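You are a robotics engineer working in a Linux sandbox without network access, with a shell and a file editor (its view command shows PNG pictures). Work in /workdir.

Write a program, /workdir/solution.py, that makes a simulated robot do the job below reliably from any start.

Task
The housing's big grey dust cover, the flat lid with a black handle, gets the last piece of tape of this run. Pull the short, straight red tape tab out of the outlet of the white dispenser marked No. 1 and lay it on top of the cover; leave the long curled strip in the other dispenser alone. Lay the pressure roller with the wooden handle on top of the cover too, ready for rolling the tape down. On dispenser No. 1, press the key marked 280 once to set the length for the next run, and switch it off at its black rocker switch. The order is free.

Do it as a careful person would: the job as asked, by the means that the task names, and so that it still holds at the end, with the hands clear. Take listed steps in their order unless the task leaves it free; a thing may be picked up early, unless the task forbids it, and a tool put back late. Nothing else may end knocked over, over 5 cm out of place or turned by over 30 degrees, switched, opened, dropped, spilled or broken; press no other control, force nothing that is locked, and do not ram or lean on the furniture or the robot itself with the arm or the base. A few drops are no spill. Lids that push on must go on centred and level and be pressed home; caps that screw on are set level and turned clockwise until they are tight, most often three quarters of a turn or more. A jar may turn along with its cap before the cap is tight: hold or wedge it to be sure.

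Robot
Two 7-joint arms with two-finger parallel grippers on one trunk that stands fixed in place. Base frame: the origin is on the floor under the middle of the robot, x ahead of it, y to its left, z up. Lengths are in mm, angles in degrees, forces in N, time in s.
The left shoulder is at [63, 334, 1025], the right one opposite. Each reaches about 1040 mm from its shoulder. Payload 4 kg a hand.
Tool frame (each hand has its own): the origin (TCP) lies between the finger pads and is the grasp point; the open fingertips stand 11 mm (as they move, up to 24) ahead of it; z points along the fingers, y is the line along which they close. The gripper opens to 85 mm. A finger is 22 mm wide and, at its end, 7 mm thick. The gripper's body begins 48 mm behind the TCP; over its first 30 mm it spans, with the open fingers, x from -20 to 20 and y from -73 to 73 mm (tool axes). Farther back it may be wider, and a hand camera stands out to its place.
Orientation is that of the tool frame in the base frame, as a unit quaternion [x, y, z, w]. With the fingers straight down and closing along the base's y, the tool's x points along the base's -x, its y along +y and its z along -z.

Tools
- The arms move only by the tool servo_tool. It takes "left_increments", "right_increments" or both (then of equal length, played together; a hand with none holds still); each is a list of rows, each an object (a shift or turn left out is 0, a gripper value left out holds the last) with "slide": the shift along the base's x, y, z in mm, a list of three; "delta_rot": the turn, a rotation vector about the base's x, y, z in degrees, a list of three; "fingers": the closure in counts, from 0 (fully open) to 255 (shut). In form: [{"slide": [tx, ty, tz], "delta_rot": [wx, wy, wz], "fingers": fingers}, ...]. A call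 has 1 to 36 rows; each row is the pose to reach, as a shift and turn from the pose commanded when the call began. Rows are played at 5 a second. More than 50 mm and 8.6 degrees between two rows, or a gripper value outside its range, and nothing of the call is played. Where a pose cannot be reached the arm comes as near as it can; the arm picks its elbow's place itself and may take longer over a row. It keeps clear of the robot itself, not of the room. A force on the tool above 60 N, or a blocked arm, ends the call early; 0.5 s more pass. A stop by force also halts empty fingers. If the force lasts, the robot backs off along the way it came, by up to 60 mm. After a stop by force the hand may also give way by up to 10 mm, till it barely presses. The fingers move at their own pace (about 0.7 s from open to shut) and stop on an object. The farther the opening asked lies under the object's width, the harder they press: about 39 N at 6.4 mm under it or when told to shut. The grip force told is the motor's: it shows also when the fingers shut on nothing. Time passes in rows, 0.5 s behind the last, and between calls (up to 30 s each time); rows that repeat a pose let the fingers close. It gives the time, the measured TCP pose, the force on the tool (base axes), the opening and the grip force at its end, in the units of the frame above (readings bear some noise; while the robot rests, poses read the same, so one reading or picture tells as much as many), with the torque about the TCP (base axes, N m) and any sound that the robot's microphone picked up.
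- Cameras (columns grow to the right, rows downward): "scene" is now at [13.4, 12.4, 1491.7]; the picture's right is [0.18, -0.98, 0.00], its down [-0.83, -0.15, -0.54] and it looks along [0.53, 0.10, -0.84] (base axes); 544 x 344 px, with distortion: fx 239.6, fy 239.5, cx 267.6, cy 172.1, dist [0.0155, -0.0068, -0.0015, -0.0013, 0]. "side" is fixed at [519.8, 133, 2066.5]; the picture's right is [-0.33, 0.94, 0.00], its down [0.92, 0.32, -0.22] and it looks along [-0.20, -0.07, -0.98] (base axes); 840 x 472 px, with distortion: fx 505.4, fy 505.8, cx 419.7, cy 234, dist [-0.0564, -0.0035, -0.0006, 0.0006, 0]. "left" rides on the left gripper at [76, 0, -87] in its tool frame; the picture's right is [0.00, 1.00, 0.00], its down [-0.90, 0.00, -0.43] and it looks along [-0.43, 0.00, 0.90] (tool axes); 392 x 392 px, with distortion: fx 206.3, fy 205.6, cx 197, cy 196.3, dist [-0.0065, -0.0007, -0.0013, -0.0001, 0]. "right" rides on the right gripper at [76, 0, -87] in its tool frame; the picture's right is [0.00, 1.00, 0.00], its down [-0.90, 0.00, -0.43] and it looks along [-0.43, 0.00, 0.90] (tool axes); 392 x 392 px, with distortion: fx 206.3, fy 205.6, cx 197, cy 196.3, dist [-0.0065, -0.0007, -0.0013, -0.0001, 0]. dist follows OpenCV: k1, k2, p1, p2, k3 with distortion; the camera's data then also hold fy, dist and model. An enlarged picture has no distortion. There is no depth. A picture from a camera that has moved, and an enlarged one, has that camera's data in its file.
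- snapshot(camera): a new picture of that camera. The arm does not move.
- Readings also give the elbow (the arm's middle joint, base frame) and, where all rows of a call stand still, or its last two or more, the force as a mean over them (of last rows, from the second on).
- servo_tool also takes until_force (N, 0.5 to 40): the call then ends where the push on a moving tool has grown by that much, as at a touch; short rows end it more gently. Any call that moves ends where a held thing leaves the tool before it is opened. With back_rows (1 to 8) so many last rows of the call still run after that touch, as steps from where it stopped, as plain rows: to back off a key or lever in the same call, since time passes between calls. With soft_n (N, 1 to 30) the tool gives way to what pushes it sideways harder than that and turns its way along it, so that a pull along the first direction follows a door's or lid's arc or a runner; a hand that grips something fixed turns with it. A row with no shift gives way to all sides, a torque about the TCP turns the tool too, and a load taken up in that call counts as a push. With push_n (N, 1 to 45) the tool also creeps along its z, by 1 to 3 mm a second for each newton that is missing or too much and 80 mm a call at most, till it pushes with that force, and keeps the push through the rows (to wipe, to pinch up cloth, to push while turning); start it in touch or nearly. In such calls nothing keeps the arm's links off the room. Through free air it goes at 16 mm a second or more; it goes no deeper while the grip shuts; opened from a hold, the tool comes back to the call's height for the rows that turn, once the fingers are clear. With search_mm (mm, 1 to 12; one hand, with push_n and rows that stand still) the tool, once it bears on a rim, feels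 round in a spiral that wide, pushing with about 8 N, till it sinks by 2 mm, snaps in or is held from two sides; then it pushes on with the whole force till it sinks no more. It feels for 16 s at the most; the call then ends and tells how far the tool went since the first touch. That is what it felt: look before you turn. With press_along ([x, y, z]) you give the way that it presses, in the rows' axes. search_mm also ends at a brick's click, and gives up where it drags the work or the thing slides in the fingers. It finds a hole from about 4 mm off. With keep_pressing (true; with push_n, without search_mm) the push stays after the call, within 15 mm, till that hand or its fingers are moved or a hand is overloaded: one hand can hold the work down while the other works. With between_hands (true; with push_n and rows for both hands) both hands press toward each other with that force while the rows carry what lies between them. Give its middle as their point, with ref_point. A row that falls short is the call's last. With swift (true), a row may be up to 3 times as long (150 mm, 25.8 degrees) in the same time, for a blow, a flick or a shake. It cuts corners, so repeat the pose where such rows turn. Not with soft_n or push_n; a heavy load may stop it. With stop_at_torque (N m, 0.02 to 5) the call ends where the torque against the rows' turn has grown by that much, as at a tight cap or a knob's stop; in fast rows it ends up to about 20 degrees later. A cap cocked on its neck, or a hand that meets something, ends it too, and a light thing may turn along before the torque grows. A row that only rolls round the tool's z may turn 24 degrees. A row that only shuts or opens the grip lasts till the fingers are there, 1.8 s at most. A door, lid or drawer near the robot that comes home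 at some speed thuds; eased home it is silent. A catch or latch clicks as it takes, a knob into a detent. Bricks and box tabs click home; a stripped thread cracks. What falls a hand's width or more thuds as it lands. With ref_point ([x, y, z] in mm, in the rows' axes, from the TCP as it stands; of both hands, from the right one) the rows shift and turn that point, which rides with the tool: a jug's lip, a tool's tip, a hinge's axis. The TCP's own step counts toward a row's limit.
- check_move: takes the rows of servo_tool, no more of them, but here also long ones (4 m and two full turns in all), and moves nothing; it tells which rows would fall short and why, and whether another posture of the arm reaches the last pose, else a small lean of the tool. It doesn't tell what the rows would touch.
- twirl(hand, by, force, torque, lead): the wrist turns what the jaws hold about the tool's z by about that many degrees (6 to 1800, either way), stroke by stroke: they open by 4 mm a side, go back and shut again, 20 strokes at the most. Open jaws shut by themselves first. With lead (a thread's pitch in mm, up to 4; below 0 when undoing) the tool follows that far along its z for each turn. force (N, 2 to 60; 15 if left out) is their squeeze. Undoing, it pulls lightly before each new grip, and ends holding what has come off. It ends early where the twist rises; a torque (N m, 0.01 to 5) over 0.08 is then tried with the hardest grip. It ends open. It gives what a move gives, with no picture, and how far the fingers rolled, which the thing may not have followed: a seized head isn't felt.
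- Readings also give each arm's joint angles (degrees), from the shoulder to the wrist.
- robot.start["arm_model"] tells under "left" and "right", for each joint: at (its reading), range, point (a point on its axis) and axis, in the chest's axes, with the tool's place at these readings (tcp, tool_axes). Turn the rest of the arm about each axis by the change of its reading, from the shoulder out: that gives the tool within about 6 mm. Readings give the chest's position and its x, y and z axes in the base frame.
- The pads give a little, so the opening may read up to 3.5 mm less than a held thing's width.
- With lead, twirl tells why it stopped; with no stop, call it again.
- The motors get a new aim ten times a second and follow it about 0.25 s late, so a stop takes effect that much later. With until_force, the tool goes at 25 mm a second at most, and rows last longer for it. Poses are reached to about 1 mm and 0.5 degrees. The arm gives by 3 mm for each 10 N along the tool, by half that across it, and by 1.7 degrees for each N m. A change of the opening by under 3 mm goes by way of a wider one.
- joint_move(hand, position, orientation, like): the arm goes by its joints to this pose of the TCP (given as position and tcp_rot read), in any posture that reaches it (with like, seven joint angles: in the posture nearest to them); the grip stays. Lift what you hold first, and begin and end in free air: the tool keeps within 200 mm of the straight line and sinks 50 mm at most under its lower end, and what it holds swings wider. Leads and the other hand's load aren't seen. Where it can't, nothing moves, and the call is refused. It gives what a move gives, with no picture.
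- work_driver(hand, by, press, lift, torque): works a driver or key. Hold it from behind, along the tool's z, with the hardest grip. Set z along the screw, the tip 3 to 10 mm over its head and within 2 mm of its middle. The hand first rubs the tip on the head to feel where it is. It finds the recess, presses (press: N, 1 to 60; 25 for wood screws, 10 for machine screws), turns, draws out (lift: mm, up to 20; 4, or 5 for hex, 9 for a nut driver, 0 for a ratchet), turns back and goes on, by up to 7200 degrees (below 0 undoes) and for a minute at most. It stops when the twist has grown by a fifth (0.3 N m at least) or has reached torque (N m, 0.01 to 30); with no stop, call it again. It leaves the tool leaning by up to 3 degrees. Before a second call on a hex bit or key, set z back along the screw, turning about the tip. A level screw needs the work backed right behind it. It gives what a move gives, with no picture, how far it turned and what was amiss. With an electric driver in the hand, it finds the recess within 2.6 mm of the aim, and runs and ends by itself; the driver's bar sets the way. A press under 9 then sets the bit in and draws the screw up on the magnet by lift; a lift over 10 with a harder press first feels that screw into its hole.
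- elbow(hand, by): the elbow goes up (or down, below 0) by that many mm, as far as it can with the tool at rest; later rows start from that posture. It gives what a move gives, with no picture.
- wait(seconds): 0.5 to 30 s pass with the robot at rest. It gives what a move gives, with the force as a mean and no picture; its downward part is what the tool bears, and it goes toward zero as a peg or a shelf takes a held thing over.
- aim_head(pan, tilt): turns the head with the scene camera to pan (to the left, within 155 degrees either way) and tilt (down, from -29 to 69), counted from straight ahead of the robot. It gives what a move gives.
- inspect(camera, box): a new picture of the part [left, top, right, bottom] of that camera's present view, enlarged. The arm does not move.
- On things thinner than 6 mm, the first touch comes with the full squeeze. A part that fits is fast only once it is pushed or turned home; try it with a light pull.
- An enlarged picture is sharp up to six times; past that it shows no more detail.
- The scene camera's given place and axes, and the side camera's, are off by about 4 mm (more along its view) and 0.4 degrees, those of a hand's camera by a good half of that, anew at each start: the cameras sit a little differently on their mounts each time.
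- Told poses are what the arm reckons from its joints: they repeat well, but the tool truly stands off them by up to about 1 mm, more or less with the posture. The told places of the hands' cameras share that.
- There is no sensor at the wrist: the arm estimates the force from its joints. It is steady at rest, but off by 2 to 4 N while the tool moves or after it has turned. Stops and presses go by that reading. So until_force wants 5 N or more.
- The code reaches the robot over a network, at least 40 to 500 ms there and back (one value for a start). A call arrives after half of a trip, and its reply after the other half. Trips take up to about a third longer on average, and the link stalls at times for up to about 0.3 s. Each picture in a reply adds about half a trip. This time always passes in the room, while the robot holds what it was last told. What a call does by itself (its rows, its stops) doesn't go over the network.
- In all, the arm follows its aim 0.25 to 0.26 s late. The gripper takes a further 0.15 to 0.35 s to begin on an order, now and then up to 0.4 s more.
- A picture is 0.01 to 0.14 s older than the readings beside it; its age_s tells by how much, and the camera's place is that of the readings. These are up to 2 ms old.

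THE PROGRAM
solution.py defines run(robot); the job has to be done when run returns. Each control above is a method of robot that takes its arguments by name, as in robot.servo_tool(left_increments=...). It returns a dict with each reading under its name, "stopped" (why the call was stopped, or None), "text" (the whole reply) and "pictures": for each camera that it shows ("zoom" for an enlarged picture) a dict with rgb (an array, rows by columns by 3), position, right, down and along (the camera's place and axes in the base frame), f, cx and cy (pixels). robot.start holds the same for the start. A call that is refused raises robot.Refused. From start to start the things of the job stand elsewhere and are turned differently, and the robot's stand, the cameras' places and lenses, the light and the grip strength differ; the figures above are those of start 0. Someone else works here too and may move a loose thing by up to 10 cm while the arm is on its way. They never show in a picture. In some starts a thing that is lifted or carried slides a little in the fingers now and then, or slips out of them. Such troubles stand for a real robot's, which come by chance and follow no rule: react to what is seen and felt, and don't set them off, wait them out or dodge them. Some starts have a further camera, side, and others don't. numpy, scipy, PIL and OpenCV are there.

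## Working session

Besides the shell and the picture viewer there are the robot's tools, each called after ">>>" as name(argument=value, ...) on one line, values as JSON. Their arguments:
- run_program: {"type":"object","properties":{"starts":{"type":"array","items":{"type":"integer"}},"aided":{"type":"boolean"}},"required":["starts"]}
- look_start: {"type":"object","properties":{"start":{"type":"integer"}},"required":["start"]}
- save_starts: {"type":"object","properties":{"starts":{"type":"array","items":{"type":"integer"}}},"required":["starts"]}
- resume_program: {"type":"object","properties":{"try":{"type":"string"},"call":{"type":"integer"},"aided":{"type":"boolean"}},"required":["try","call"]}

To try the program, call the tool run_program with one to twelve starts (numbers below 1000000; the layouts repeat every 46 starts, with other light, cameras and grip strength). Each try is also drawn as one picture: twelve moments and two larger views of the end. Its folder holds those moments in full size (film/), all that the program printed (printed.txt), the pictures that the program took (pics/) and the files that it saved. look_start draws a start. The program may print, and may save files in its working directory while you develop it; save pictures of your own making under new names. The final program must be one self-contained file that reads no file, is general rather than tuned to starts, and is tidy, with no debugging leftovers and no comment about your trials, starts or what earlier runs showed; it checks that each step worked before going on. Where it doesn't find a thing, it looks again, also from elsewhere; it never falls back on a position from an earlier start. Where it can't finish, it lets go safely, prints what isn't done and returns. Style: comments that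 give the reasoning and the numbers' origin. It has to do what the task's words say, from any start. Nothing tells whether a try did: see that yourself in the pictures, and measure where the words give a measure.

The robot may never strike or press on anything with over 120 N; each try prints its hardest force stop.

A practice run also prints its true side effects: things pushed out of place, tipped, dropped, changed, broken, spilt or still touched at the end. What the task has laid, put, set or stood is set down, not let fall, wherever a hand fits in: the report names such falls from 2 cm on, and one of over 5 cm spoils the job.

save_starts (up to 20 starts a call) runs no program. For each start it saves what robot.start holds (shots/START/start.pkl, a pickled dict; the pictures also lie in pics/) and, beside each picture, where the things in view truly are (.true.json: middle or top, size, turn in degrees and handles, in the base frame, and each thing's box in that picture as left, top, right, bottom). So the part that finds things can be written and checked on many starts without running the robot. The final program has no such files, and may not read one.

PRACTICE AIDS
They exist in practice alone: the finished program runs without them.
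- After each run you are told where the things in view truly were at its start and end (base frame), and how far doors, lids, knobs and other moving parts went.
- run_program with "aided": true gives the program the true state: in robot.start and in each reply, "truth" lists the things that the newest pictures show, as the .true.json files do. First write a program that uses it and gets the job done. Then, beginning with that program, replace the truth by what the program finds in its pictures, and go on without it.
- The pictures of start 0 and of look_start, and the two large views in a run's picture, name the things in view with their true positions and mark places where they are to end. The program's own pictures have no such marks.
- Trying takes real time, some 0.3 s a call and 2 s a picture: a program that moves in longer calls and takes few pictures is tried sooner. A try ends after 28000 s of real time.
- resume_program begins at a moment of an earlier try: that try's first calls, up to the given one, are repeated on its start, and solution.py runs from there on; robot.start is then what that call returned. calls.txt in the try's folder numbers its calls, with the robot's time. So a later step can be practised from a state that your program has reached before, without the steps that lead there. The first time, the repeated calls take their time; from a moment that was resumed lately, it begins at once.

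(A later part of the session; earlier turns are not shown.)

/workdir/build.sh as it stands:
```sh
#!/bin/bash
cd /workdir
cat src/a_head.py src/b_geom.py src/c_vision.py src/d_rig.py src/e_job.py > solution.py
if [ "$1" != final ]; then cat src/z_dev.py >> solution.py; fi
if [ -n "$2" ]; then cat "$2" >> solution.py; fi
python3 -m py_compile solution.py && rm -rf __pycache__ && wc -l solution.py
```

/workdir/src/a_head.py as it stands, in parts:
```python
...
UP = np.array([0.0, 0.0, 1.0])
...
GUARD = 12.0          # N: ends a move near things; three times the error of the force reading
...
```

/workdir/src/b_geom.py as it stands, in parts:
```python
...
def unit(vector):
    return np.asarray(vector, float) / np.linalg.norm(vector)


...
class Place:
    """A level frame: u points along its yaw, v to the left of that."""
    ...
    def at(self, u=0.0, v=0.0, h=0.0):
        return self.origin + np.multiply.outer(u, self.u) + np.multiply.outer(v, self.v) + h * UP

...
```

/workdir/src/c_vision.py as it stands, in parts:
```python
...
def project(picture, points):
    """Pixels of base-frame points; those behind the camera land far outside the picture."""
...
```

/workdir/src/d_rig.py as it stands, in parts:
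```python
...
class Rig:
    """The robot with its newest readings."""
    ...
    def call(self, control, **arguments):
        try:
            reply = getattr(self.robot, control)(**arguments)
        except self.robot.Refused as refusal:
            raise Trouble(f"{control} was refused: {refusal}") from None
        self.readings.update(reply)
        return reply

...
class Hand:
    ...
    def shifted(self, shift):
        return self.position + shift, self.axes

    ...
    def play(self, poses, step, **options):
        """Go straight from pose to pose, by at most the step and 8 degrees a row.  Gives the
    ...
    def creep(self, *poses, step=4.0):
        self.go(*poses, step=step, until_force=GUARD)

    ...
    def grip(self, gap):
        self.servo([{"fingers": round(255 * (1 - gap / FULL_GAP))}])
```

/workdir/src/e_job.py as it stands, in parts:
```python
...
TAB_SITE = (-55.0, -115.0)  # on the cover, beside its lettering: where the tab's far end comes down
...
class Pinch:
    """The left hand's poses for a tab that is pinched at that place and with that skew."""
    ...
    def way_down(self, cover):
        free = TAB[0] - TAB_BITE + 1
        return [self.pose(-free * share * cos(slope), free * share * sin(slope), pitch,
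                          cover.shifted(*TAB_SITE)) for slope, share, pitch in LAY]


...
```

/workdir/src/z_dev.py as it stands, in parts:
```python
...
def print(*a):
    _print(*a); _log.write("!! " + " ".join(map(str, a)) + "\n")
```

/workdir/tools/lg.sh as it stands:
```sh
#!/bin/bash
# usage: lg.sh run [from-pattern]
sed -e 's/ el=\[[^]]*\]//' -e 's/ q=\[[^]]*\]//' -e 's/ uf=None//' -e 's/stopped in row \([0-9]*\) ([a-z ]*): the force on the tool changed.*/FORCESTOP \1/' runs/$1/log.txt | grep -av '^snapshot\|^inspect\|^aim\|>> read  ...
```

```bash
cd /workdir && cat src/a_head.py src/b_geom.py src/d_rig.py src/z_dev.py
```

```text
"""Set and switch off tape dispenser No. 1, and lay its tape tab and the roller on the dust cover.

The right hand works the dispenser's controls and lends its camera; the left hand carries the
roller and the tab.  Everything is found by flattening a picture onto the level plane in which the
thing lies, where it has its true size and shape.  Lengths are in mm, angles in degrees.
"""
from itertools import permutations

import cv2
import numpy as np
from scipy.spatial.transform import Rotation

UP = np.array([0.0, 0.0, 1.0])

# ---- The robot, from its data sheet and its arm model.
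SHOULDER = {"left": (63.0, 334.0, 1025.0), "right": (63.0, -334.0, 1025.0)}
WRIST = 310.0         # the wrist's centre lies this far behind the TCP
TIP = 24.0            # the shut fingertips lie this far ahead of it
PAD_CORNER = np.array([-9.7, 0.0, 22.7])  # just inside the shut pads' corner away from the camera
FULL_GAP, SHUT = 85.0, 0.0
GUARD = 12.0          # N: ends a move near things; three times the error of the force reading

# ---- The things, as measured on them.  The bench's height only seeds the first search: the
# height that the hands work with is seen and then felt on the dispenser.
USUAL_BENCH = 780.0
DECK = 154.0          # the dispenser's top above the bench

# On the dispenser, u runs from the outlet to the back and v to the left, both from the middle of
# the dark key panel; heights count from the deck.
PANEL = (126.0, 33.0)
BARE_UV = (0.0, 97.0)                # a strip of the deck with no control near it
LENGTHS, LENGTH_KEYS_U = ("60", "280", "680"), (-5.5, 13.5, 32.5)
KEY_TOP, KEY_TRAVEL, KEY_FIGURES = 3.5, 1.5, 7.0
ROCKER_OFF_U, ROCKER_TOP = -43.5, 10.0   # the half marked O
DISPLAY_U = 52.0
NUMBER_UV, NUMBER_FIGURES = (115.5, -15.5), 3.3  # the digit of "TAPE FEED No. 1"
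OUTLET_V, SHELF_H = 58.0, -74.0      # the black shelf in the outlet, on which the tab sticks
SHELF_U, CUTTER_U = -88.0, -64.0     # the shelf's front edge, and the tab's inner end
TAB = (60.0, 20.0)

COVER = (680.0, 320.0)               # on the cover, u is the short way and v the long way
COVER_THICK = 3.0
GRIP = (140.0, 48.0)                 # the length and the height of the cover's handle

# On the roller, u runs from the middle of the wooden handle to the wheel.
HANDLE = (96.0, 24.0)
WHEEL_U = 110.0
ROLLER_U = (-48.0, 124.0)


class Trouble(Exception):
    """A step can't go on as planned."""


# ------------------------------------------------------------------------------------ geometry

def unit(vector):
    return np.asarray(vector, float) / np.linalg.norm(vector)


def cos(angle):
    return np.cos(np.radians(angle))


def sin(angle):
    return np.sin(np.radians(angle))


def wrap(angle, period=360.0):
    return (angle + period / 2) % period - period / 2


def turn(axis, angle):
    return Rotation.from_rotvec(unit(axis) * angle, degrees=True).as_matrix()


def turn_between(start, end):
    return Rotation.from_matrix(end @ start.T).as_rotvec(degrees=True)


def fingers_down(yaw):
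    """Tool axes with the fingers straight down.  At yaw 0 they close along the base's y, and the
    hand's camera is on the robot's side."""
    return turn(UP, yaw) @ np.diag([-1.0, 1.0, -1.0])


class Place:
    """A level frame: u points along its yaw, v to the left of that."""

    def __init__(self, origin, yaw):
        self.origin = np.array(origin, float)
        self.yaw = wrap(yaw)
        self.u = np.array([cos(yaw), sin(yaw), 0.0])
        self.v = np.cross(UP, self.u)

    def at(self, u=0.0, v=0.0, h=0.0):
        return self.origin + np.multiply.outer(u, self.u) + np.multiply.outer(v, self.v) + h * UP

    def shifted(self, u=0.0, v=0.0, h=0.0, yaw=0.0):
        return Place(self.at(u, v, h), self.yaw + yaw)

    def at_height(self, z):
        return self.shifted(h=z - self.origin[2])

    def local(self, points):
        return (np.asarray(points) - self.origin) @ np.column_stack([self.u, self.v, UP])

    def near(self, other, distance, angle):
        return (np.linalg.norm((self.origin - other.origin)[:2]) < distance
                and abs(wrap(self.yaw - other.yaw)) < angle)


# -------------------------------------------------------------------------------------- moving

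class Rig:
    """The robot with its newest readings."""

    def __init__(self, robot):
        self.robot = robot
        self.readings = dict(robot.start)
        # Each hand rests high before its own shoulder, out of the head camera's view of the
        # bench, and turned so that its last joint has room both ways.
        self.left = Hand(self, "left", (330, 330, 1220), 30, [0, 0, 0, 75, 0, 105, 145])
        self.right = Hand(self, "right", (330, -420, 1200), -30, [-15, 0, 0, 75, 0, 105, 165])

    def call(self, control, **arguments):
        try:
            reply = getattr(self.robot, control)(**arguments)
        except self.robot.Refused as refusal:
            raise Trouble(f"{control} was refused: {refusal}") from None
        self.readings.update(reply)
        return reply

    def picture(self, camera, reply):
        """The reply's picture, with the camera's place corrected and the robot's parts marked."""
        (picture,) = reply["pictures"].values()
        hidden = np.zeros(picture["rgb"].shape[:2], np.uint8)
        picture = dict(picture, camera=camera)
        for hand in (self.left, self.right):
            if hand.side == camera:
                picture["position"] = picture["position"] - hand.axes @ hand.eye_error
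                hidden[int(0.55 * len(hidden)):] = 1  # the camera's own fingers
                continue
            for point, radius in hand.outline():
                depth = (point - picture["position"]) @ picture["along"]
                if depth > radius:
                    cv2.circle(hidden, project(picture, point).astype(int).tolist(),
                               int(picture["f"] * radius / depth), 1, -1)
        return dict(picture, hidden=hidden.astype(bool))

    def look(self, camera):
        return self.picture(camera, self.call("snapshot", camera=camera))

    def zoom(self, picture, place, half_u, half_v):
        """A new, enlarged picture of the part of that view which shows the rectangle."""
        pixels = project(picture, place.at(np.array([-1, -1, 1, 1]) * half_u,
                                           np.array([-1, 1, -1, 1]) * half_v))
        size = np.array(picture["rgb"].shape[1::-1])
        low, high = pixels.min(axis=0), pixels.max(axis=0)
        half = size / 2 * np.clip(max((high - low) / size), 1 / 6, 1)  # sharp up to six times
        middle = np.clip((low + high) / 2, half, size - half)
        box = [int(edge) for edge in (*(middle - half), *(middle + half))]
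        return self.picture(picture["camera"], self.call("inspect", camera=picture["camera"], box=box))


class Hand:
    """One arm.  A pose is the TCP's position with the tool's axes, as the columns of a matrix."""

    def __init__(self, rig, side, rest, rest_yaw, rest_joints):
        self.rig, self.side = rig, side
        self.rest, self.rest_joints = (np.array(rest, float), fingers_down(rest_yaw)), rest_joints
        # The camera's place in the tool frame as told, and by how much it has proved to be off.
        self.eye = self.axes.T @ (rig.readings["pictures"][side]["position"] - self.position)
        self.eye_error = np.zeros(3)

    @property
    def position(self):
        return np.array(self.rig.readings[f"{self.side}_position"])

    @property
    def axes(self):
        return Rotation.from_quat(self.rig.readings[f"{self.side}_tcp_rot"]).as_matrix()

    @property
    def gap(self):
        return self.rig.readings[f"{self.side}_finger_gap"]

    def outline(self):
        """Balls that cover the arm: its links are about 100 thick, the open gripper 150."""
        joints = [SHOULDER[self.side], self.rig.readings[f"{self.side}_elbow"],
                  self.position - WRIST * self.axes[:, 2], self.position]
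        return [(point, radius) for start, end, radius in zip(joints, joints[1:], (65, 60, 75))
                for point in np.linspace(start, end, 12)]

    def is_at(self, pose):
        return (np.linalg.norm(pose[0] - self.position) < 4
                and np.linalg.norm(turn_between(self.axes, pose[1])) < 3)

    def shifted(self, shift):
        return self.position + shift, self.axes

    def rows(self, poses):
        return [{"slide": (position - self.position).tolist(),
                 "delta_rot": turn_between(self.axes, axes).tolist()} for position, axes in poses]

    def servo(self, rows, **options):
        return self.rig.call("servo_tool", **{f"{self.side}_increments": rows}, **options)["stopped"]

    def play(self, poses, step, **options):
        """Go straight from pose to pose, by at most the step and 8 degrees a row.  Gives the
        reason of a stop, or None."""
        way = []
        for (start, start_axes), (end, end_axes) in zip([self.shifted(0), *poses], poses):
            spin = turn_between(start_axes, end_axes)
            count = int(max(np.linalg.norm(end - start) / step, np.linalg.norm(spin) / 8)) + 1
            for share in np.arange(1, count + 1) / count:
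                part = Rotation.from_rotvec(spin * share, degrees=True).as_matrix()
                way.append((start + (end - start) * share, part @ start_axes))
        for first in range(0, len(way), 22):  # so that no call turns by half a turn or more
            stopped = self.servo(self.rows(way[first:first + 22]), **options)
            if stopped:
                return stopped
        return None

    def go(self, *poses, step=45.0, **options):
        stopped = self.play(poses, step, **options)
        if stopped or not self.is_at(poses[-1]):
            raise Trouble(f"the {self.side} hand didn't get there ({stopped or 'out of reach'})")

    def creep(self, *poses, step=4.0):
        self.go(*poses, step=step, until_force=GUARD)

    def travel(self, pose, clear_z):
        """Go to the pose, crossing over at the clear height or above it."""
        self.go(*[(np.append(position[:2], max(position[2], clear_z)), axes)
                  for position, axes in (self.shifted(0), pose)], pose)

    def can_reach(self, poses):
        reply = self.rig.call("check_move", **{f"{self.side}_increments": self.rows(poses)})
        return "every row is in reach" in reply["text"]

    def swing(self, pose, joints):
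        """Go by the joints, which also settles the arm's posture."""
        self.rig.call("joint_move", hand=self.side, position=pose[0].tolist(), like=joints,
                      orientation=Rotation.from_matrix(pose[1]).as_quat().tolist())
        if not self.is_at(pose):
            raise Trouble(f"the {self.side} arm didn't get into its posture")

    def park(self, clear_z):
        if not self.is_at(self.rest):
            if self.position[2] < clear_z:
                self.play([self.shifted((clear_z - self.position[2]) * UP)], 45.0)
            self.swing(self.rest, self.rest_joints)

    def grip(self, gap):
        self.servo([{"fingers": round(255 * (1 - gap / FULL_GAP))}])




# ---- development logging
_call = Rig.call
def _logged(self, control, **a):
    r = _call(self, control, **a)
    if control in ("servo_tool", "joint_move"):
        side = a.get("hand") or ("left" if "left_increments" in a else "right")
        R = self.readings
        n = len(a.get(side + "_increments", []))
        _log.write(f"t={R['clock']} {control[:5]} {side} n={n} uf={a.get('until_force')} p={R[side+'_position']} F={R[side+'_contact_force']} gap={R[side+'_finger_gap']} gf={R[side+'_grip_force']} q={R[side+'_joint angles']} el={R[side+'_elbow']} {str(r['stopped'])[:90] if r['stopped'] else ''} {r.get('heard','')}\n")
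    elif control == "check_move":
        _log.write("check: " + r["text"][:400].replace("\n", " ") + "\n")
    else:
        _log.write(f"{control} {a}\n")
    _log.flush()
    return r
Rig.call = _logged
_log = open("log.txt", "w")
def _show(x):
    if isinstance(x, float): return f'{x:.1f}'
    if isinstance(x, Place): return f"P({x.origin.round(1).tolist()},{x.yaw:.1f})"
    if isinstance(x, dict): return "pic" if "rgb" in x else str({k: round(v, 2) for k, v in x.items()})
    if isinstance(x, (list, tuple)): return "[" + ",".join(_show(y) for y in x) + "]"
    return str(x)
def _wrap(f, name):
    def g(*a, **k):
        r = f(*a, **k)
        _log.write(f"   >> {name} -> {_show(r)}\n")
        return r
    return g
for _n in ("find_dispensers", "fit_panel", "read", "find_key", "display_is_lit", "find_cover", "find_roller", "find_handles", "find_tab_tip", "find_laid_tab"):
    globals()[_n] = _wrap(globals()[_n], _n)
for _n in ("press", "true_up", "moved_cover"):
    setattr(Job, _n, _wrap(getattr(Job, _n), _n))
_print = print
def print(*a):
    _print(*a); _log.write("!! " + " ".join(map(str, a)) + "\n")
```

```bash
cd /workdir && cat src/c_vision.py
```

```text
# -------------------------------------------------------------------------------------- seeing

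def project(picture, points):
    """Pixels of base-frame points; those behind the camera land far outside the picture."""
    ray = np.asarray(points, float) - picture["position"]
    depth = np.maximum(ray @ picture["along"], 1e-3)
    x, y = ray @ picture["right"] / depth, ray @ picture["down"] / depth
    if picture.get("dist") is not None:
        k1, k2, p1, p2, k3 = picture["dist"]
        r2 = np.minimum(x * x + y * y, 3.0)  # the polynomial folds back far outside the lens's view
        gain = 1 + r2 * (k1 + r2 * (k2 + r2 * k3))
        x, y = (x * gain + 2 * p1 * x * y + p2 * (r2 + 2 * x * x),
                y * gain + p1 * (r2 + 2 * y * y) + 2 * p2 * x * y)
    pixels = np.stack([picture["cx"] + picture["f"] * x,
                       picture["cy"] + picture.get("fy", picture["f"]) * y], axis=-1)
    return np.clip(pixels, -1e4, 1e4)


def grid(us, vs, step):
    return np.meshgrid(np.arange(us[0], us[1] + step / 2, step),
                       np.arange(vs[0], vs[1] + step / 2, step), indexing="ij")


def flatten(picture, image, place, u, v):
    """The image (one value a pixel of the picture) at the points u, v of the place; 0 off it."""
    pixels = project(picture, place.at(u, v)).astype(np.float32)
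    return cv2.remap(image.astype(np.float32), pixels[..., 0], pixels[..., 1], cv2.INTER_LINEAR)


def tints(picture):
    """Red against green and green against blue as log ratios, which shade leaves alone, and the
    brightest channel.  A camera's colour cast shifts the ratios by up to about 0.1."""
    rgb = cv2.GaussianBlur(picture["rgb"].astype(np.float32), (0, 0), 0.6) + 4
    red, green, blue = np.log(rgb).transpose(2, 0, 1)
    return red - green, green - blue, rgb.max(axis=2)


def whiteness(picture):
    return picture["rgb"].min(axis=2)


def red_mask(picture):
    """The tape reads about 1.2 in red against green, and 0.3 where a lamp gleams in it; in the
    wood, green stands well above blue, in the tape it doesn't."""
    red_green, green_blue, bright = tints(picture)
    return (red_green > 0.22) & (green_blue < 0.1) & (bright > 60)


def blobs(picture, mask, place, reach, step):
    """The mask's patches within reach of the place, each as (place, length, width)."""
    u, v = grid((-reach, reach), (-reach, reach), step)
    plan = (flatten(picture, mask, place, u, v) > 0.5).astype(np.uint8)
    plan = cv2.morphologyEx(plan, cv2.MORPH_OPEN, np.ones((3, 3), np.uint8))
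    count, labels, stats, _ = cv2.connectedComponentsWithStats(plan)
    found = []
    for label in range(1, count):
        if stats[label, cv2.CC_STAT_AREA] * step ** 2 < 80:
            continue
        points = np.column_stack([u[labels == label], v[labels == label]])
        axes = np.linalg.eigh(np.cov(points.T))[1][:, ::-1]
        low, high = np.percentile(points @ axes, [0.5, 99.5], axis=0)
        middle = axes @ (low + high) / 2
        yaw = np.degrees(np.arctan2(axes[1, 0], axes[0, 0]))
        found.append((place.shifted(*middle, yaw=yaw), *(high - low + step)))
    return found


def correlate(plan, pattern, floor):
    """Normalised correlation; the floor on the plan's spread keeps blank areas from scoring."""
    pattern = (pattern - pattern.mean()).astype(np.float32)
    even = np.full(pattern.shape, 1 / pattern.size, np.float32)
    mean = cv2.matchTemplate(plan, even, cv2.TM_CCORR)
    spread = np.maximum(cv2.matchTemplate(plan * plan, even, cv2.TM_CCORR) - mean * mean, 0)
    scale = pattern.size * pattern.std() * np.sqrt(spread + floor ** 2)
    return cv2.matchTemplate(plan, pattern, cv2.TM_CCORR) / scale


def match(picture, image, pattern, centre, reach, step, yaws, floor):
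    """Slide a pattern (a function with its extent) over the plane, at each yaw.  Gives the two
    best (score, place) of every yaw, best first."""
    draw, us, vs = pattern
    drawn = draw(*grid(us, vs, step))
    u, v = grid((us[0] - reach, us[1] + reach), (vs[0] - reach, vs[1] + reach), step)
    found = []
    for yaw in yaws:
        place = Place(centre, yaw)
        scores = correlate(flatten(picture, image, place, u, v), drawn, floor)
        for _ in range(2):
            _, score, _, (column, row) = cv2.minMaxLoc(scores)
            found.append((score, place.shifted(row * step - reach, column * step - reach)))
            cv2.circle(scores, (column, row), int(60 / step), -1.0, -1)
    return sorted(found, key=lambda item: -item[0])


def draw_deck(u, v):
    """The deck's front part: white, but for the key panel and the 50 mm slot of the tape."""
    panel = (abs(u) < PANEL[0] / 2) & (abs(v) < PANEL[1] / 2)
    slot = (u > -24) & (abs(v - OUTLET_V) < 25)
    return 1.0 - (panel | slot)


def draw_panel(u, v):
    return 1.0 - ((abs(u) < PANEL[0] / 2) & (abs(v) < PANEL[1] / 2))


def draw_cover(u, v):
    return 1.0 * ((abs(u) < COVER[1] / 2) & (abs(v) < COVER[0] / 2))


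DECK_PATTERN = (draw_deck, (-72.0, 72.0), (-24.0, 108.0))
PANEL_PATTERN = (draw_panel, (-70.5, 70.5), (-24.0, 24.0))  # with a rim of deck round it
COVER_PATTERN = (draw_cover, (-192.0, 192.0), (-372.0, 372.0))  # with a rim of bench round it


def find_dispensers(picture, deck_z):
    """Rough places of the dispensers within the arms' reach, the clearest first."""
    image, found = whiteness(picture), []
    for score, rough in match(picture, image, DECK_PATTERN, (450, 0, deck_z), 800, 4.0,
                              range(0, 360, 8), 20):
        if score > 0.45 and not any(rough.near(other, 90, 361) for _, other in found):
            found.append(match(picture, image, DECK_PATTERN, rough.origin, 12, 2.0,
                               rough.yaw + np.arange(-8, 9, 2), 20)[0])
    return [place for score, place in sorted(found, key=lambda item: -item[0]) if score > 0.65]


def edge_line(picture, image, place, distance, half_length):
    """The dark-to-white edge that lies about the distance along the place's u, as (offset, slope)
    of u over v.  Raises where too little of it shows."""
    window = 4 + 0.06 * distance  # for an error in the place, and one in the scale
    u, v = grid((distance - window, distance + window), (-half_length, half_length), 0.25)
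    profiles = cv2.GaussianBlur(flatten(picture, image, place, u, v), (0, 0), 1.5)
    rise = np.gradient(profiles, axis=0)
    peak = u[np.argmax(rise, axis=0), 0]
    weight = np.maximum(rise, 0) ** 2 * (abs(u - peak) < 1.5) + 1e-9
    edge, along = (u * weight).sum(axis=0) / weight.sum(axis=0), v[0]
    slope, offset = 0.0, np.median(edge)
    for slack in (2.0, 1.0, 0.5):
        good = (np.ptp(profiles, axis=0) > 50) & (abs(edge - offset - slope * along) < slack)
        if good.mean() < 0.4:
            raise Trouble("the key panel isn't where it was expected")
        slope, offset = np.polyfit(along[good], edge[good], 1)
    return offset, slope


def fit_panel(picture, place, height_known):
    """Fit the panel's four edges, from a guess that is good to 3 mm.  Unless the deck's height is
    known, it follows from the panel's apparent length."""
    image, (length, width) = whiteness(picture), PANEL
    for _ in range(3):
        (back, _), (left, slope_l), (front, _), (right, slope_r) = (
            edge_line(picture, image, place.shifted(yaw=90 * k), across / 2, along / 2 - 3)
            for k, (across, along) in enumerate([(length, width), (width, length)] * 2))
        place = place.shifted((back - front) / 2, (left - right) / 2,
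                              yaw=-np.degrees(slope_l + slope_r) / 2)
        if not height_known:
            eye = picture["position"]
            place = Place(eye + (place.origin - eye) * length / (back + front), place.yaw)
    return place


# The machine's figures on a coarse raster.
GLYPHS = {
    "0": ".####. ##..## ##..## ##..## ##..## ##..## ##..## ##..## .####.",
    "1": "..##.. ####.. ..##.. ..##.. ..##.. ..##.. ..##.. ..##.. ######",
    "2": ".####. ##..## ....## ....## ...##. ..##.. .##... ##.... ######",
    "6": ".####. ##..## ##.... #####. ##..## ##..## ##..## ##..## .####.",
    "8": ".####. ##..## ##..## ##..## .####. ##..## ##..## ##..## .####.",
}


def read(picture, ink, place, height, choices):
    """How well each choice matches the figures of that height within 2 mm of the place.  The ink
    image is high on the figures.  Only fine detail counts, as a lamp may gleam on the keys."""
    def detail(image):
        return image - cv2.GaussianBlur(image, (0, 0), 7)

    cell, step = 3, height / 27
    scores = {}
    for text in choices:
        rows = [".".join(GLYPHS[sign].split()[row] for sign in text) for row in range(9)]
        drawn = np.kron([[float(dot == "#") for dot in row] for row in rows], np.ones((cell, cell)))
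        margin = 3 + (max(map(len, choices)) - len(text)) * 7 * cell // 2
        drawn = cv2.GaussianBlur(np.pad(drawn, ((3, 3), (margin, margin))), (0, 0), 1.5)
        half_u, half_v = np.array(drawn.shape) * step / 2 + 2.0
        plan = flatten(picture, ink, place, *grid((-half_u, half_u), (-half_v, half_v), step))
        scores[text] = float(correlate(detail(plan[::-1, ::-1].copy()), detail(drawn), 2).max())
    return scores


def find_key(picture, dispenser, text):
    """The u of the length key with that text, or None if the keys can't be told apart."""
    fits = [read(picture, whiteness(picture), dispenser.shifted(u, 0, KEY_TOP), KEY_FIGURES, LENGTHS)
            for u in LENGTH_KEYS_U]
    totals = sorted((sum(fit[length] for fit, length in zip(fits, order)), order)
                    for order in permutations(LENGTHS))
    (second, _), (first, order) = totals[-2:]
    return LENGTH_KEYS_U[order.index(text)] if first > max(1.5, second + 0.12) else None


def display_is_lit(picture, dispenser):
    """Even its three dashes cover a fifth of the display with bright red."""
    glow = picture["rgb"][..., 0].astype(float) - picture["rgb"][..., 2]
    u, v = grid((-6, 6), (-12, 12), 0.5)
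    return np.mean(flatten(picture, glow, dispenser.shifted(DISPLAY_U), u, v) > 60) > 0.04


def find_cover(picture, top_z):
    """The cover is the one plain grey rectangle of its size on the green bench, with a black
    handle in its middle.  Pixels that an arm hides count neither way."""
    red_green, green_blue, bright = tints(picture)
    green = (green_blue - red_green) / 2  # about 0 on the cover, 0.3 on the bench
    grey = (abs(green) < 0.07) & (abs(red_green + green_blue) < 0.3) & (bright > 100)
    image = np.where(picture["hidden"], 0.0, np.where(grey, 1.0, -1.0))
    _, place = match(picture, image, COVER_PATTERN, (500, 100, top_z), 720, 12.0,
                     range(-90, 90, 4), 0.5)[0]
    _, place = match(picture, image, COVER_PATTERN, place.origin, 24, 3.0,
                     place.yaw + np.arange(-4, 4.1, 0.5), 0.5)[0]
    u, v = grid(*COVER_PATTERN[1:], 3.0)
    plan, inside = flatten(picture, image, place, u, v), draw_cover(u, v) > 0
    sheet, rim = plan[inside & (abs(plan) > 0.5)], plan[~inside & (abs(plan) > 0.5)]
    if sheet.size < inside.sum() / 4 or np.mean(sheet > 0) < 0.8 or np.sum(rim > 0) > 0.45 * rim.size:
        return None
    grip = place.shifted(h=GRIP[1] / 2), *grid((-40, 40), (-GRIP[0] / 2, GRIP[0] / 2), 3.0)
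    shade = flatten(picture, bright, *grip)
    if flatten(picture, ~picture["hidden"], *grip).all() and np.mean(shade < 0.7 * np.median(shade)) < 0.02:
        return None
    return Place(place.origin, wrap(place.yaw, 180))


def find_handles(picture, around, reach, step):
    """Wooden patches of the size of the roller's handle, near a place at the height of its axis."""
    red_green, green_blue, bright = tints(picture)
    # The wood reads about 0.18 and 0.33; the yellow labels read over 1 in green against blue.
    wood = ((red_green > 0.04) & (red_green < 0.45) & (green_blue > 0.16) & (green_blue < 0.75)
            & (bright > 70))
    return [place.shifted(yaw=end) for place, length, width in blobs(picture, wood, around, reach, step)
            if abs(length - HANDLE[0]) < 22 and abs(width - HANDLE[1]) < 11 for end in (0, 180)]


def find_roller(picture, around, reach, step):
    """The roller is the handle that has the dark blue wheel in line with it."""
    red_green, green_blue, bright = tints(picture)
    blue = (green_blue < -0.08) & (red_green < 0.08) & (bright < 170)
    u, v = grid((WHEEL_U - 14, WHEEL_U + 14), (-14, 14), 2.0)
    share, place = max(((flatten(picture, blue, place, u, v).mean(), place)
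                        for place in find_handles(picture, around, reach, step)),
                       key=lambda item: item[0], default=(0, None))
    return place if share > 0.25 else None


def find_tab_tip(picture, dispenser):
    """Where the tab ends that stands out of the outlet, as a place at the shelf's height, or None.
    It has to be short and straight: red all the way from the shelf, and none beyond its tip."""
    outlet = dispenser.shifted(0, OUTLET_V, SHELF_H)
    u, v = grid((SHELF_U - TAB[0], SHELF_U), (-TAB[1], TAB[1]), 0.5)
    red = flatten(picture, red_mask(picture), outlet, u, v) > 0.5
    across = red.sum(axis=1) * 0.5 > 0.6 * TAB[1]
    if across.all() or not across[-20:].all():
        return None
    tip = np.flatnonzero(~across)[-1] + 1
    return outlet.shifted(u[tip, 0], np.mean(v[tip:][red[tip:]]))


def find_laid_tab(picture, cover):
    """A red patch of the tab's size that lies wholly on the cover."""
    for place, length, width in blobs(picture, red_mask(picture), cover, COVER[0] / 2, 1.0):
        if (abs(length - TAB[0]) < 15 and abs(width - TAB[1]) < 8
                and on_cover(cover, place.at(np.array([-length, length]) / 2))):
            return place
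    return None


def on_cover(cover, points):
    return bool(np.all(abs(cover.local(points)[:, :2]) < (COVER[1] / 2, COVER[0] / 2)))
```

>>> resume_program(try="runs/014_start14", call=97, aided=true)

```text
start 14: the program crashed; ended at 176 s after 2 calls; force stops 0; side effects: disp a strip is still touched; picture: runs/015_start14/film.png
truly, at the start (base frame, mm): tape tab middle [411.0, -209.0, 859.0], its own corners [[380.0, -203.0, 856.0], [383.0, -223.0, 856.0], [442.0, -215.0, 860.0], [439.0, -195.0, 860.0]], 100% lying open; dust cover middle [620.0, 350.0, 806.0], turned -90.0 degrees; pressure roller middle [500.0, -59.0, 789.0], turned 178.0 degrees; first dispenser short length key middle [525.0, -252.0, 936.0], slid to -0.0 (shut 0.0, open 2.0); first dispenser power switch middle [462.0, -261.0, 939.0], turned to 7.0 degrees (shut -7.0, open 7.0); first dispenser roller knob middle [458.0, -203.0, 946.0], turned to 70.0 degrees (shut -70.0, open 70.0); first dispenser feed key middle [487.0, -257.0, 936.0], slid to -0.0 (shut 0.0, open 2.0); second dispenser roller knob middle [476.0, -343.0, 946.0], turned to 70.0 degrees (shut -70.0, open 70.0); first dispenser tab length key middle [506.0, -255.0, 936.0], slid to -0.0 (shut 0.0, open 2.0); first dispenser long length key middle [544.0, -250.0, 936.0], slid to -0.0 (shut 0.0, open 2.0); second dispenser power switch middle [480.0, -401.0, 939.0], turned to 7.0 degrees (shut -7.0, open 7.0); second dispenser feed key middle [505.0, -397.0, 936.0], slid to -0.0 (shut 0.0, open 2.0); first dispenser mode switch middle [598.0, -243.0, 939.0], turned to -7.0 degrees (shut -7.0, open 7.0); second dispenser tab length key middle [524.0, -395.0, 936.0], slid to -0.0 (shut 0.0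, open 2.0); second dispenser short length key middle [543.0, -392.0, 936.0], slid to -0.0 (shut 0.0, open 2.0); second dispenser long length key middle [562.0, -390.0, 936.0], slid to -0.0 (shut 0.0, open 2.0)
truly, at the end (base frame, mm): tape tab middle [545.0, 234.0, 862.0], its own corners [[541.0, 245.0, 890.0], [541.0, 225.0, 890.0], [541.0, 224.0, 833.0], [544.0, 243.0, 832.0]], 30% lying open; dust cover middle [620.0, 350.0, 806.0], turned -90.0 degrees; pressure roller middle [616.0, 97.0, 796.0], turned -156.0 degrees; first dispenser short length key middle [525.0, -252.0, 936.0], slid to -0.0 (shut 0.0, open 2.0); first dispenser power switch middle [462.0, -261.0, 939.0], turned to -7.0 degrees (shut -7.0, open 7.0); pressure roller wheel middle [543.0, 64.0, 801.0], turned to 35.3 degrees (shut 0.0, open 360.0); first dispenser roller knob middle [458.0, -203.0, 946.0], turned to 70.0 degrees (shut -70.0, open 70.0); first dispenser reel hub middle [615.0, -188.0, 910.0], turned to 0.0 degrees (shut 0.0, open 360.0); first dispenser long length key middle [544.0, -250.0, 936.0], slid to -0.0 (shut 0.0, open 2.0); first dispenser mode switch middle [598.0, -243.0, 939.0], turned to -7.0 degrees (shut -7.0, open 7.0); first dispenser tab length key middle [506.0, -255.0, 936.0], slid to -0.0 (shut 0.0, open 2.0); first dispenser feed key middle [487.0, -257.0, 936.0], slid to -0.0 (shut 0.0, open 2.0); first tape dispenser middle [533.0, -209.0, 857.0], turned -82.0 degrees; tape roll middle [715.0, -67.0, 830.0], turned -10.0 degrees; tape roll middle [716.0, -69.0, 810.0], turned -50.0 degrees; tape roll middle [715.0, -71.0, 790.0], turned -90.0 degrees
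truly, parts that move: first dispenser short length key slides from 0 (shut) to 2 (open) mm: -0 at the start, -0 to -0 on the way, -0 at the end; first dispenser power switch turns from -7 (shut) to 7 (open) degrees: 7 at the start, -7 to 7 on the way, -7 at the end; first dispenser roller knob turns from -70 (shut) to 70 (open) degrees: 70 at the start, 70 to 70 on the way, 70 at the end; first dispenser feed key slides from 0 (shut) to 2 (open) mm: -0 at the start, -0 to -0 on the way, -0 at the end; second dispenser roller knob turns from -70 (shut) to 70 (open) degrees: 70 at the start, 70 to 70 on the way, 70 at the end; first dispenser tab length key slides from 0 (shut) to 2 (open) mm: -0 at the start, -0 to -0 on the way, -0 at the end; first dispenser long length key slides from 0 (shut) to 2 (open) mm: -0 at the start, -0 to -0 on the way, -0 at the end; second dispenser power switch turns from -7 (shut) to 7 (open) degrees: 7 at the start, 7 to 7 on the way, 7 at the end
Traceback (most recent call last):
  File "solution.py", line 952, in run
    rig.right.go((np.array([450,-150,1150.]),turn(UP,-45)@fingers_down(0)),(np.array([520,30,1100.]),Ro),(np.array([530,120,880.]),Ro))
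    ~~~~~~~~~~~~^^^^^^^^^^^^^^^^^^^^^^^^^^^^^^^^^^^^^^^^^^^^^^^^^^^^^^^^^^^^^^^^^^^^^^^^^^^^^^^^^^^^^^^^^^^^^^^^^^^^^^^^^^^^^^^^^^^^^^^
  File "solution.py", line 504, in go
    raise Trouble(f"the {self.side} hand didn't get there ({stopped or 'out of reach'})")
<run_path>.Trouble: the right hand didn't get there (out of reach)
```

```bash
cd /workdir && ls runs/015_start14 runs/015_start14/pics | head -30; tools/lg.sh 014_start14 | tail -50 | cut -c1-260
```

```text
runs/015_start14:
calls.txt
film
film.png
printed.txt
solution.py
t=102.3 servo left n=16 uf=6 p=[632.3, 104.9, 813.7] F=[-0.5, -0.2, 2.6] gap=23.7 gf=28.2 FORCESTOP 14
t=103.5 servo left n=1 p=[632.3, 104.9, 813.6] F=[-0.8, -0.4, 1.9] gap=44.4 gf=0.1  
t=106.0 servo left n=6 p=[632.5, 104.7, 1049.0] F=[0.7, -0.9, 1.4] gap=44.4 gf=0.0  
t=109.8 joint left n=0 p=[330.0, 329.8, 1220.2] F=[0.6, -0.7, 2.4] gap=44.4 gf=0.1  
   >> find_cover -> P([622.7, 348.1, 783.1],0.0)
   >> find_roller -> P([656.5, 113.9, 792.1],-155.3)
   >> find_cover -> P([622.7, 348.1, 783.1],0.0)
t=116.9 servo right n=9 p=[453.3, -307.4, 1057.4] F=[-0.8, 0.1, -1.7] gap=0.0 gf=22.1  
   >> fit_panel -> P([510.8, -254.4, 934.1],7.5)
   >> find_tab_tip -> P([383.4, -213.1, 860.1],7.5)
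t=122.0 joint right n=0 p=[330.6, -419.7, 1199.6] F=[-0.6, 0.1, -1.6] gap=0.0 gf=22.3  
t=123.2 servo left n=1 p=[329.9, 329.8, 1220.1] F=[2.0, -0.2, 0.2] gap=35.1 gf=0.0  
t=130.3 joint left n=0 p=[390.4, -201.5, 1093.8] F=[-0.3, 0.9, -0.4] gap=35.1 gf=0.1  
check: every row is in reach
t=132.0 servo left n=5 p=[353.2, -205.9, 995.9] F=[-1.7, 0.8, 1.9] gap=35.1 gf=0.0  
t=137.0 servo left n=22 uf=12.0 p=[351.8, -206.1, 890.1] F=[-1.3, 1.0, 0.4] gap=35.1 gf=0.1  
t=139.1 servo left n=7 uf=12.0 p=[352.7, -205.3, 858.1] F=[0.9, -0.6, -1.2] gap=35.1 gf=0.2  
t=141.5 servo right n=9 p=[452.5, -307.8, 1056.8] F=[-0.2, 0.5, -0.3] gap=0.0 gf=22.0  
   >> fit_panel -> P([510.5, -254.5, 934.1],7.5)
   >> find_tab_tip -> P([382.6, -213.2, 860.1],7.5)
t=143.8 servo left n=6 uf=12.0 p=[373.4, -204.0, 858.5] F=[-0.4, 0.8, 1.2] gap=35.1 gf=0.1  
t=145.2 servo left n=1 p=[373.3, -204.0, 858.4] F=[-0.3, 0.8, 0.9] gap=1.1 gf=28.2  
t=150.2 servo left n=22 uf=12.0 p=[391.8, -200.7, 903.3] F=[1.3, 1.1, -0.9] gap=1.1 gf=27.9  
t=155.2 servo left n=22 uf=12.0 p=[363.7, -203.9, 943.3] F=[0.5, 0.0, -0.8] gap=1.1 gf=27.6  
t=159.7 joint right n=0 p=[329.8, -419.9, 1199.9] F=[-1.3, 1.4, -1.5] gap=0.0 gf=21.4  
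t=164.8 servo left n=22 p=[560.6, 123.4, 990.0] F=[0.6, -1.0, 0.6] gap=1.1 gf=27.9  
t=166.7 servo left n=6 p=[538.0, 246.9, 921.2] F=[1.1, -0.5, 1.3] gap=1.1 gf=27.8  
   >> find_cover -> P([622.3, 335.7, 783.1],0.0)
   >> moved_cover -> None
t=169.4 servo left n=2 p=[537.7, 245.8, 894.7] F=[0.0, -1.2, 1.1] gap=1.1 gf=28.0  
t=172.6 servo left n=13 uf=12.0 p=[537.1, 245.8, 845.2] F=[1.2, 1.3, 0.5] gap=1.1 gf=27.8  
t=176.4 servo left n=16 uf=12.0 p=[521.4, 246.9, 809.9] F=[2.6, 0.5, -2.6] gap=1.1 gf=28.0  
t=178.1 servo left n=1 p=[521.3, 246.7, 810.0] F=[2.7, 0.5, -2.5] gap=10.4 gf=0.1  
t=179.2 servo left n=1 p=[521.3, 246.8, 810.1] F=[2.3, 0.7, -2.3] gap=20.0 gf=0.0  
t=180.3 servo left n=1 p=[521.3, 246.8, 810.2] F=[2.1, 1.2, -2.2] gap=30.0 gf=0.1  
t=181.5 servo left n=1 p=[521.3, 246.8, 810.2] F=[2.1, 1.0, -2.1] gap=45.1 gf=0.0  
t=186.1 servo left n=20 p=[505.9, 246.8, 870.0] F=[1.6, -0.1, -2.2] gap=45.1 gf=0.1  
t=187.5 servo left n=1 p=[505.9, 246.8, 870.0] F=[1.3, 0.1, -2.5] gap=1.1 gf=27.9  
!! While trying to lay the tab on the cover: the tab has stayed on the fingers.
t=189.8 servo left n=5 p=[506.1, 246.0, 1049.5] F=[0.9, 1.4, -2.1] gap=1.1 gf=27.4  
t=195.6 joint left n=0 p=[330.3, 330.4, 1219.3] F=[-0.7, -1.3, -3.8] gap=1.1 gf=27.3  
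   >> find_cover -> P([622.7, 348.1, 783.1],0.0)
!! While trying to lay the tab on the cover: joint_move was refused: it found no way there; nothing moved.
   >> find_cover -> P([622.7, 348.1, 783.1],0.0)
!! While trying to lay the tab on the cover: joint_move was refused: it found no way there; nothing moved.
   >> find_cover -> P([622.7, 348.1, 783.1],0.0)
!! While trying to lay the tab on the cover: joint_move was refused: it found no way there; nothing moved.
   >> find_cover -> P([622.7, 348.1, 783.1],0.0)
   >> find_roller -> P([656.6, 113.7, 792.1],-155.6)
!! Not done: lay the tab on the cover.ls: cannot access 'runs/015_start14/pics': No such file or directory
```

View /workdir/runs/015_start14/film.png

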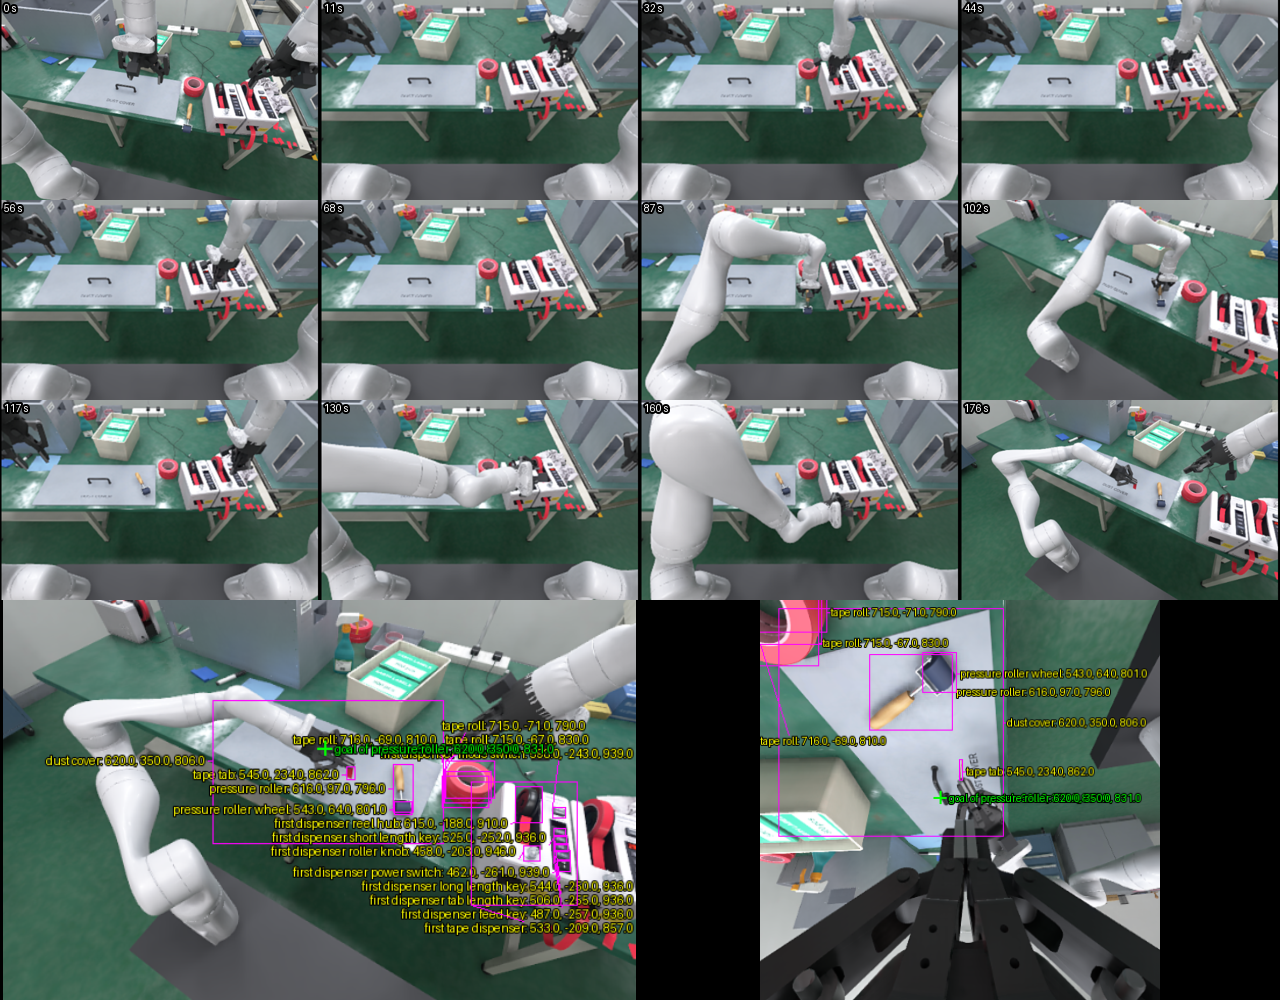

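```bash
cd /workdir && cat > exp/e10.py <<'EOF'
def setup(robot):
    rig=Rig.__new__(Rig); rig.robot=robot; rig.readings=dict(robot.start)
    class H(Hand):
        def __init__(s,rig,side): s.rig=rig; s.side=side; s.eye_error=np.zeros(3); s.eye=np.array([76,0,-87.])
    rig.left,rig.right=H(rig,'left'),H(rig,'right')
    return rig
def run(robot):
    rig=setup(robot); hand=rig.left
    cover=Place([622.7,348.1,783.1],0); pinch=Pinch(None,55); site=cover.shifted(*TAB_SITE)
    z=unit([0,0.75,-0.66]); y=np.array([-1.,0,0]); Ro=np.column_stack([np.cross(y,z),y,z])
    if Ro[2,0]>0: Ro=Ro@np.diag([-1,-1,1.])
    for flip in (0,1):
        R=Ro@np.diag([-1,-1,1.]) if flip else Ro
        try:
            rig.call('joint_move',hand='right',position=[530,60,960],orientation=Rotation.from_matrix(R).as_quat().tolist()); print('ok',flip); break
        except Trouble as e: print(e)
    rig.right.grip(85)
    C=rig.look('right')
    def look(tag):
        r=rig.call('inspect',camera='right',box=BOX)
        t=[x for x in r['truth'] if x['name']=='tape tab']
        print(tag,t and (t[0]['own_corners'],t[0]['lies_open']),hand.position,hand.gap)
    c=project(C,site.at(-35,0,15)); BOX=[int(c[0]-36),int(c[1]-36),int(c[0]+36),int(c[1]+36)]
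    look('start')
    first,*rest=pinch.way_down(cover)
    hand.creep(first); look('first')
    for p in rest: hand.play([p],3.0,until_force=GUARD); look('lay')
    for gap in (10,20,30,45): hand.grip(gap); look(gap)
    hand.play([hand.shifted(-15*cover.u)],4.0); look('back')
    hand.play([hand.shifted(10*UP)],4.0); look('up')
    hand.play([hand.shifted(10*UP)],4.0); look('up')
    hand.play([hand.shifted(20*UP)],4.0); look('up')
EOF
./build.sh final exp/e10.py
```

```text
976 solution.py
```

>>> resume_program(try="runs/014_start14", call=97, aided=true)

```text
start 14: the program ran to its end; ended at 207 s after 32 calls; force stops 0; side effects: disp a strip is still touched; picture: runs/016_start14/film.png
truly, at the start (base frame, mm): tape tab middle [411.0, -209.0, 859.0], its own corners [[380.0, -203.0, 856.0], [383.0, -223.0, 856.0], [442.0, -215.0, 860.0], [439.0, -195.0, 860.0]], 100% lying open; dust cover middle [620.0, 350.0, 806.0], turned -90.0 degrees; pressure roller middle [500.0, -59.0, 789.0], turned 178.0 degrees; first dispenser short length key middle [525.0, -252.0, 936.0], slid to -0.0 (shut 0.0, open 2.0); first dispenser power switch middle [462.0, -261.0, 939.0], turned to 7.0 degrees (shut -7.0, open 7.0); first dispenser roller knob middle [458.0, -203.0, 946.0], turned to 70.0 degrees (shut -70.0, open 70.0); first dispenser feed key middle [487.0, -257.0, 936.0], slid to -0.0 (shut 0.0, open 2.0); second dispenser roller knob middle [476.0, -343.0, 946.0], turned to 70.0 degrees (shut -70.0, open 70.0); first dispenser tab length key middle [506.0, -255.0, 936.0], slid to -0.0 (shut 0.0, open 2.0); first dispenser long length key middle [544.0, -250.0, 936.0], slid to -0.0 (shut 0.0, open 2.0); second dispenser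 power switch middle [480.0, -401.0, 939.0], turned to 7.0 degrees (shut -7.0, open 7.0); second dispenser feed key middle [505.0, -397.0, 936.0], slid to -0.0 (shut 0.0, open 2.0); first dispenser mode switch middle [598.0, -243.0, 939.0], turned to -7.0 degrees (shut -7.0, open 7.0); second dispenser tab length key middle [524.0, -395.0, 936.0], slid to -0.0 (shut 0.0, open 2.0); second dispenser short length key middle [543.0, -392.0, 936.0], slid to -0.0 (shut 0.0, open 2.0); second dispenser long length key middle [562.0, -390.0, 936.0], slid to -0.0 (shut 0.0, open 2.0)
truly, at the end (base frame, mm): tape tab middle [473.0, 232.0, 824.0], its own corners [[485.0, 247.0, 841.0], [485.0, 227.0, 841.0], [452.0, 215.0, 813.0], [445.0, 233.0, 816.0]], 85% lying open; dust cover middle [620.0, 350.0, 806.0], turned -90.0 degrees; pressure roller middle [616.0, 97.0, 796.0], turned -156.0 degrees; first dispenser short length key middle [525.0, -252.0, 936.0], slid to -0.0 (shut 0.0, open 2.0); first dispenser power switch middle [462.0, -261.0, 939.0], turned to -7.0 degrees (shut -7.0, open 7.0); pressure roller wheel middle [543.0, 64.0, 801.0], turned to 35.3 degrees (shut 0.0, open 360.0); tape roll middle [715.0, -67.0, 830.0], turned -10.0 degrees; first dispenser reel hub middle [615.0, -188.0, 910.0], turned to 0.0 degrees (shut 0.0, open 360.0); tape roll middle [716.0, -69.0, 810.0], turned -50.0 degrees; first dispenser roller knob middle [458.0, -203.0, 946.0], turned to 70.0 degrees (shut -70.0, open 70.0); tape roll middle [715.0, -71.0, 790.0], turned -90.0 degrees; first tape dispenser middle [533.0, -209.0, 857.0], turned -82.0 degrees; first dispenser mode switch middle [598.0, -243.0, 939.0], turned to -7.0 degrees (shut -7.0, open 7.0); first dispenser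 long length key middle [544.0, -250.0, 936.0], slid to -0.0 (shut 0.0, open 2.0); first dispenser tab length key middle [506.0, -255.0, 936.0], slid to -0.0 (shut 0.0, open 2.0); first dispenser feed key middle [487.0, -257.0, 936.0], slid to -0.0 (shut 0.0, open 2.0)
truly, parts that move: first dispenser short length key slides from 0 (shut) to 2 (open) mm: -0 at the start, -0 to -0 on the way, -0 at the end; first dispenser power switch turns from -7 (shut) to 7 (open) degrees: 7 at the start, -7 to 7 on the way, -7 at the end; first dispenser roller knob turns from -70 (shut) to 70 (open) degrees: 70 at the start, 70 to 70 on the way, 70 at the end; first dispenser feed key slides from 0 (shut) to 2 (open) mm: -0 at the start, -0 to -0 on the way, -0 at the end; second dispenser roller knob turns from -70 (shut) to 70 (open) degrees: 70 at the start, 70 to 70 on the way, 70 at the end; first dispenser tab length key slides from 0 (shut) to 2 (open) mm: -0 at the start, -0 to -0 on the way, -0 at the end; first dispenser long length key slides from 0 (shut) to 2 (open) mm: -0 at the start, -0 to -0 on the way, -0 at the end; second dispenser power switch turns from -7 (shut) to 7 (open) degrees: 7 at the start, 7 to 7 on the way, 7 at the end
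ok 0
start ([[541.0, 245.0, 890.0], [542.0, 225.0, 890.0], [541.0, 224.0, 833.0], [545.0, 244.0, 832.0]], 0.3) [537.7 245.7 894.9] 1.1
first ([[541.0, 245.0, 840.0], [541.0, 225.0, 840.0], [536.0, 225.0, 784.0], [538.0, 245.0, 784.0]], 0.31) [537.5 245.8 845.2] 1.1
lay ([[535.0, 245.0, 835.0], [535.0, 226.0, 835.0], [518.0, 226.0, 784.0], [519.0, 246.0, 784.0]], 0.39) [531.4 246.7 840.1] 1.1
lay ([[529.0, 245.0, 826.0], [529.0, 225.0, 826.0], [502.0, 226.0, 784.0], [502.0, 246.0, 784.0]], 0.63) [526.  246.  831.8] 1.1
lay ([[524.0, 245.0, 817.0], [524.0, 225.0, 816.0], [490.0, 225.0, 784.0], [491.0, 245.0, 784.0]], 0.73) [522.  246.1 822.3] 1.1
lay ([[523.0, 245.0, 810.0], [523.0, 225.0, 810.0], [486.0, 224.0, 784.0], [485.0, 244.0, 784.0]], 0.87) [521.9 246.1 815.7] 1.1
lay ([[522.0, 245.0, 804.0], [522.0, 225.0, 804.0], [484.0, 219.0, 784.0], [481.0, 239.0, 784.0]], 0.91) [521.1 245.6 809.9] 1.1
10 ([[518.0, 244.0, 803.0], [518.0, 225.0, 803.0], [482.0, 216.0, 784.0], [477.0, 236.0, 784.0]], 0.89) [521.1 245.6 810. ] 10.4
20 ([[513.0, 245.0, 802.0], [513.0, 225.0, 802.0], [478.0, 213.0, 784.0], [472.0, 232.0, 784.0]], 0.91) [521.2 245.6 810.1] 20.0
30 ([[508.0, 245.0, 801.0], [508.0, 225.0, 801.0], [474.0, 211.0, 784.0], [468.0, 230.0, 784.0]], 0.89) [521.  245.7 809. ] 30.0
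45 ([[500.0, 247.0, 801.0], [500.0, 227.0, 801.0], [466.0, 214.0, 784.0], [460.0, 232.0, 784.0]], 0.89) [520.4 245.9 809.4] 45.1
back ([[486.0, 247.0, 801.0], [486.0, 227.0, 801.0], [452.0, 213.0, 783.0], [445.0, 231.0, 783.0]], 0.85) [505.8 245.6 809.7] 45.1
up ([[486.0, 247.0, 811.0], [486.0, 227.0, 811.0], [452.0, 214.0, 783.0], [445.0, 233.0, 785.0]], 0.81) [505.9 245.5 819.2] 45.1
up ([[485.0, 247.0, 821.0], [485.0, 227.0, 821.0], [451.0, 215.0, 793.0], [445.0, 233.0, 796.0]], 0.85) [505.5 245.9 829.3] 45.1
up ([[485.0, 247.0, 841.0], [485.0, 227.0, 841.0], [452.0, 215.0, 813.0], [445.0, 233.0, 816.0]], 0.85) [505.6 245.9 849.4] 45.1
```

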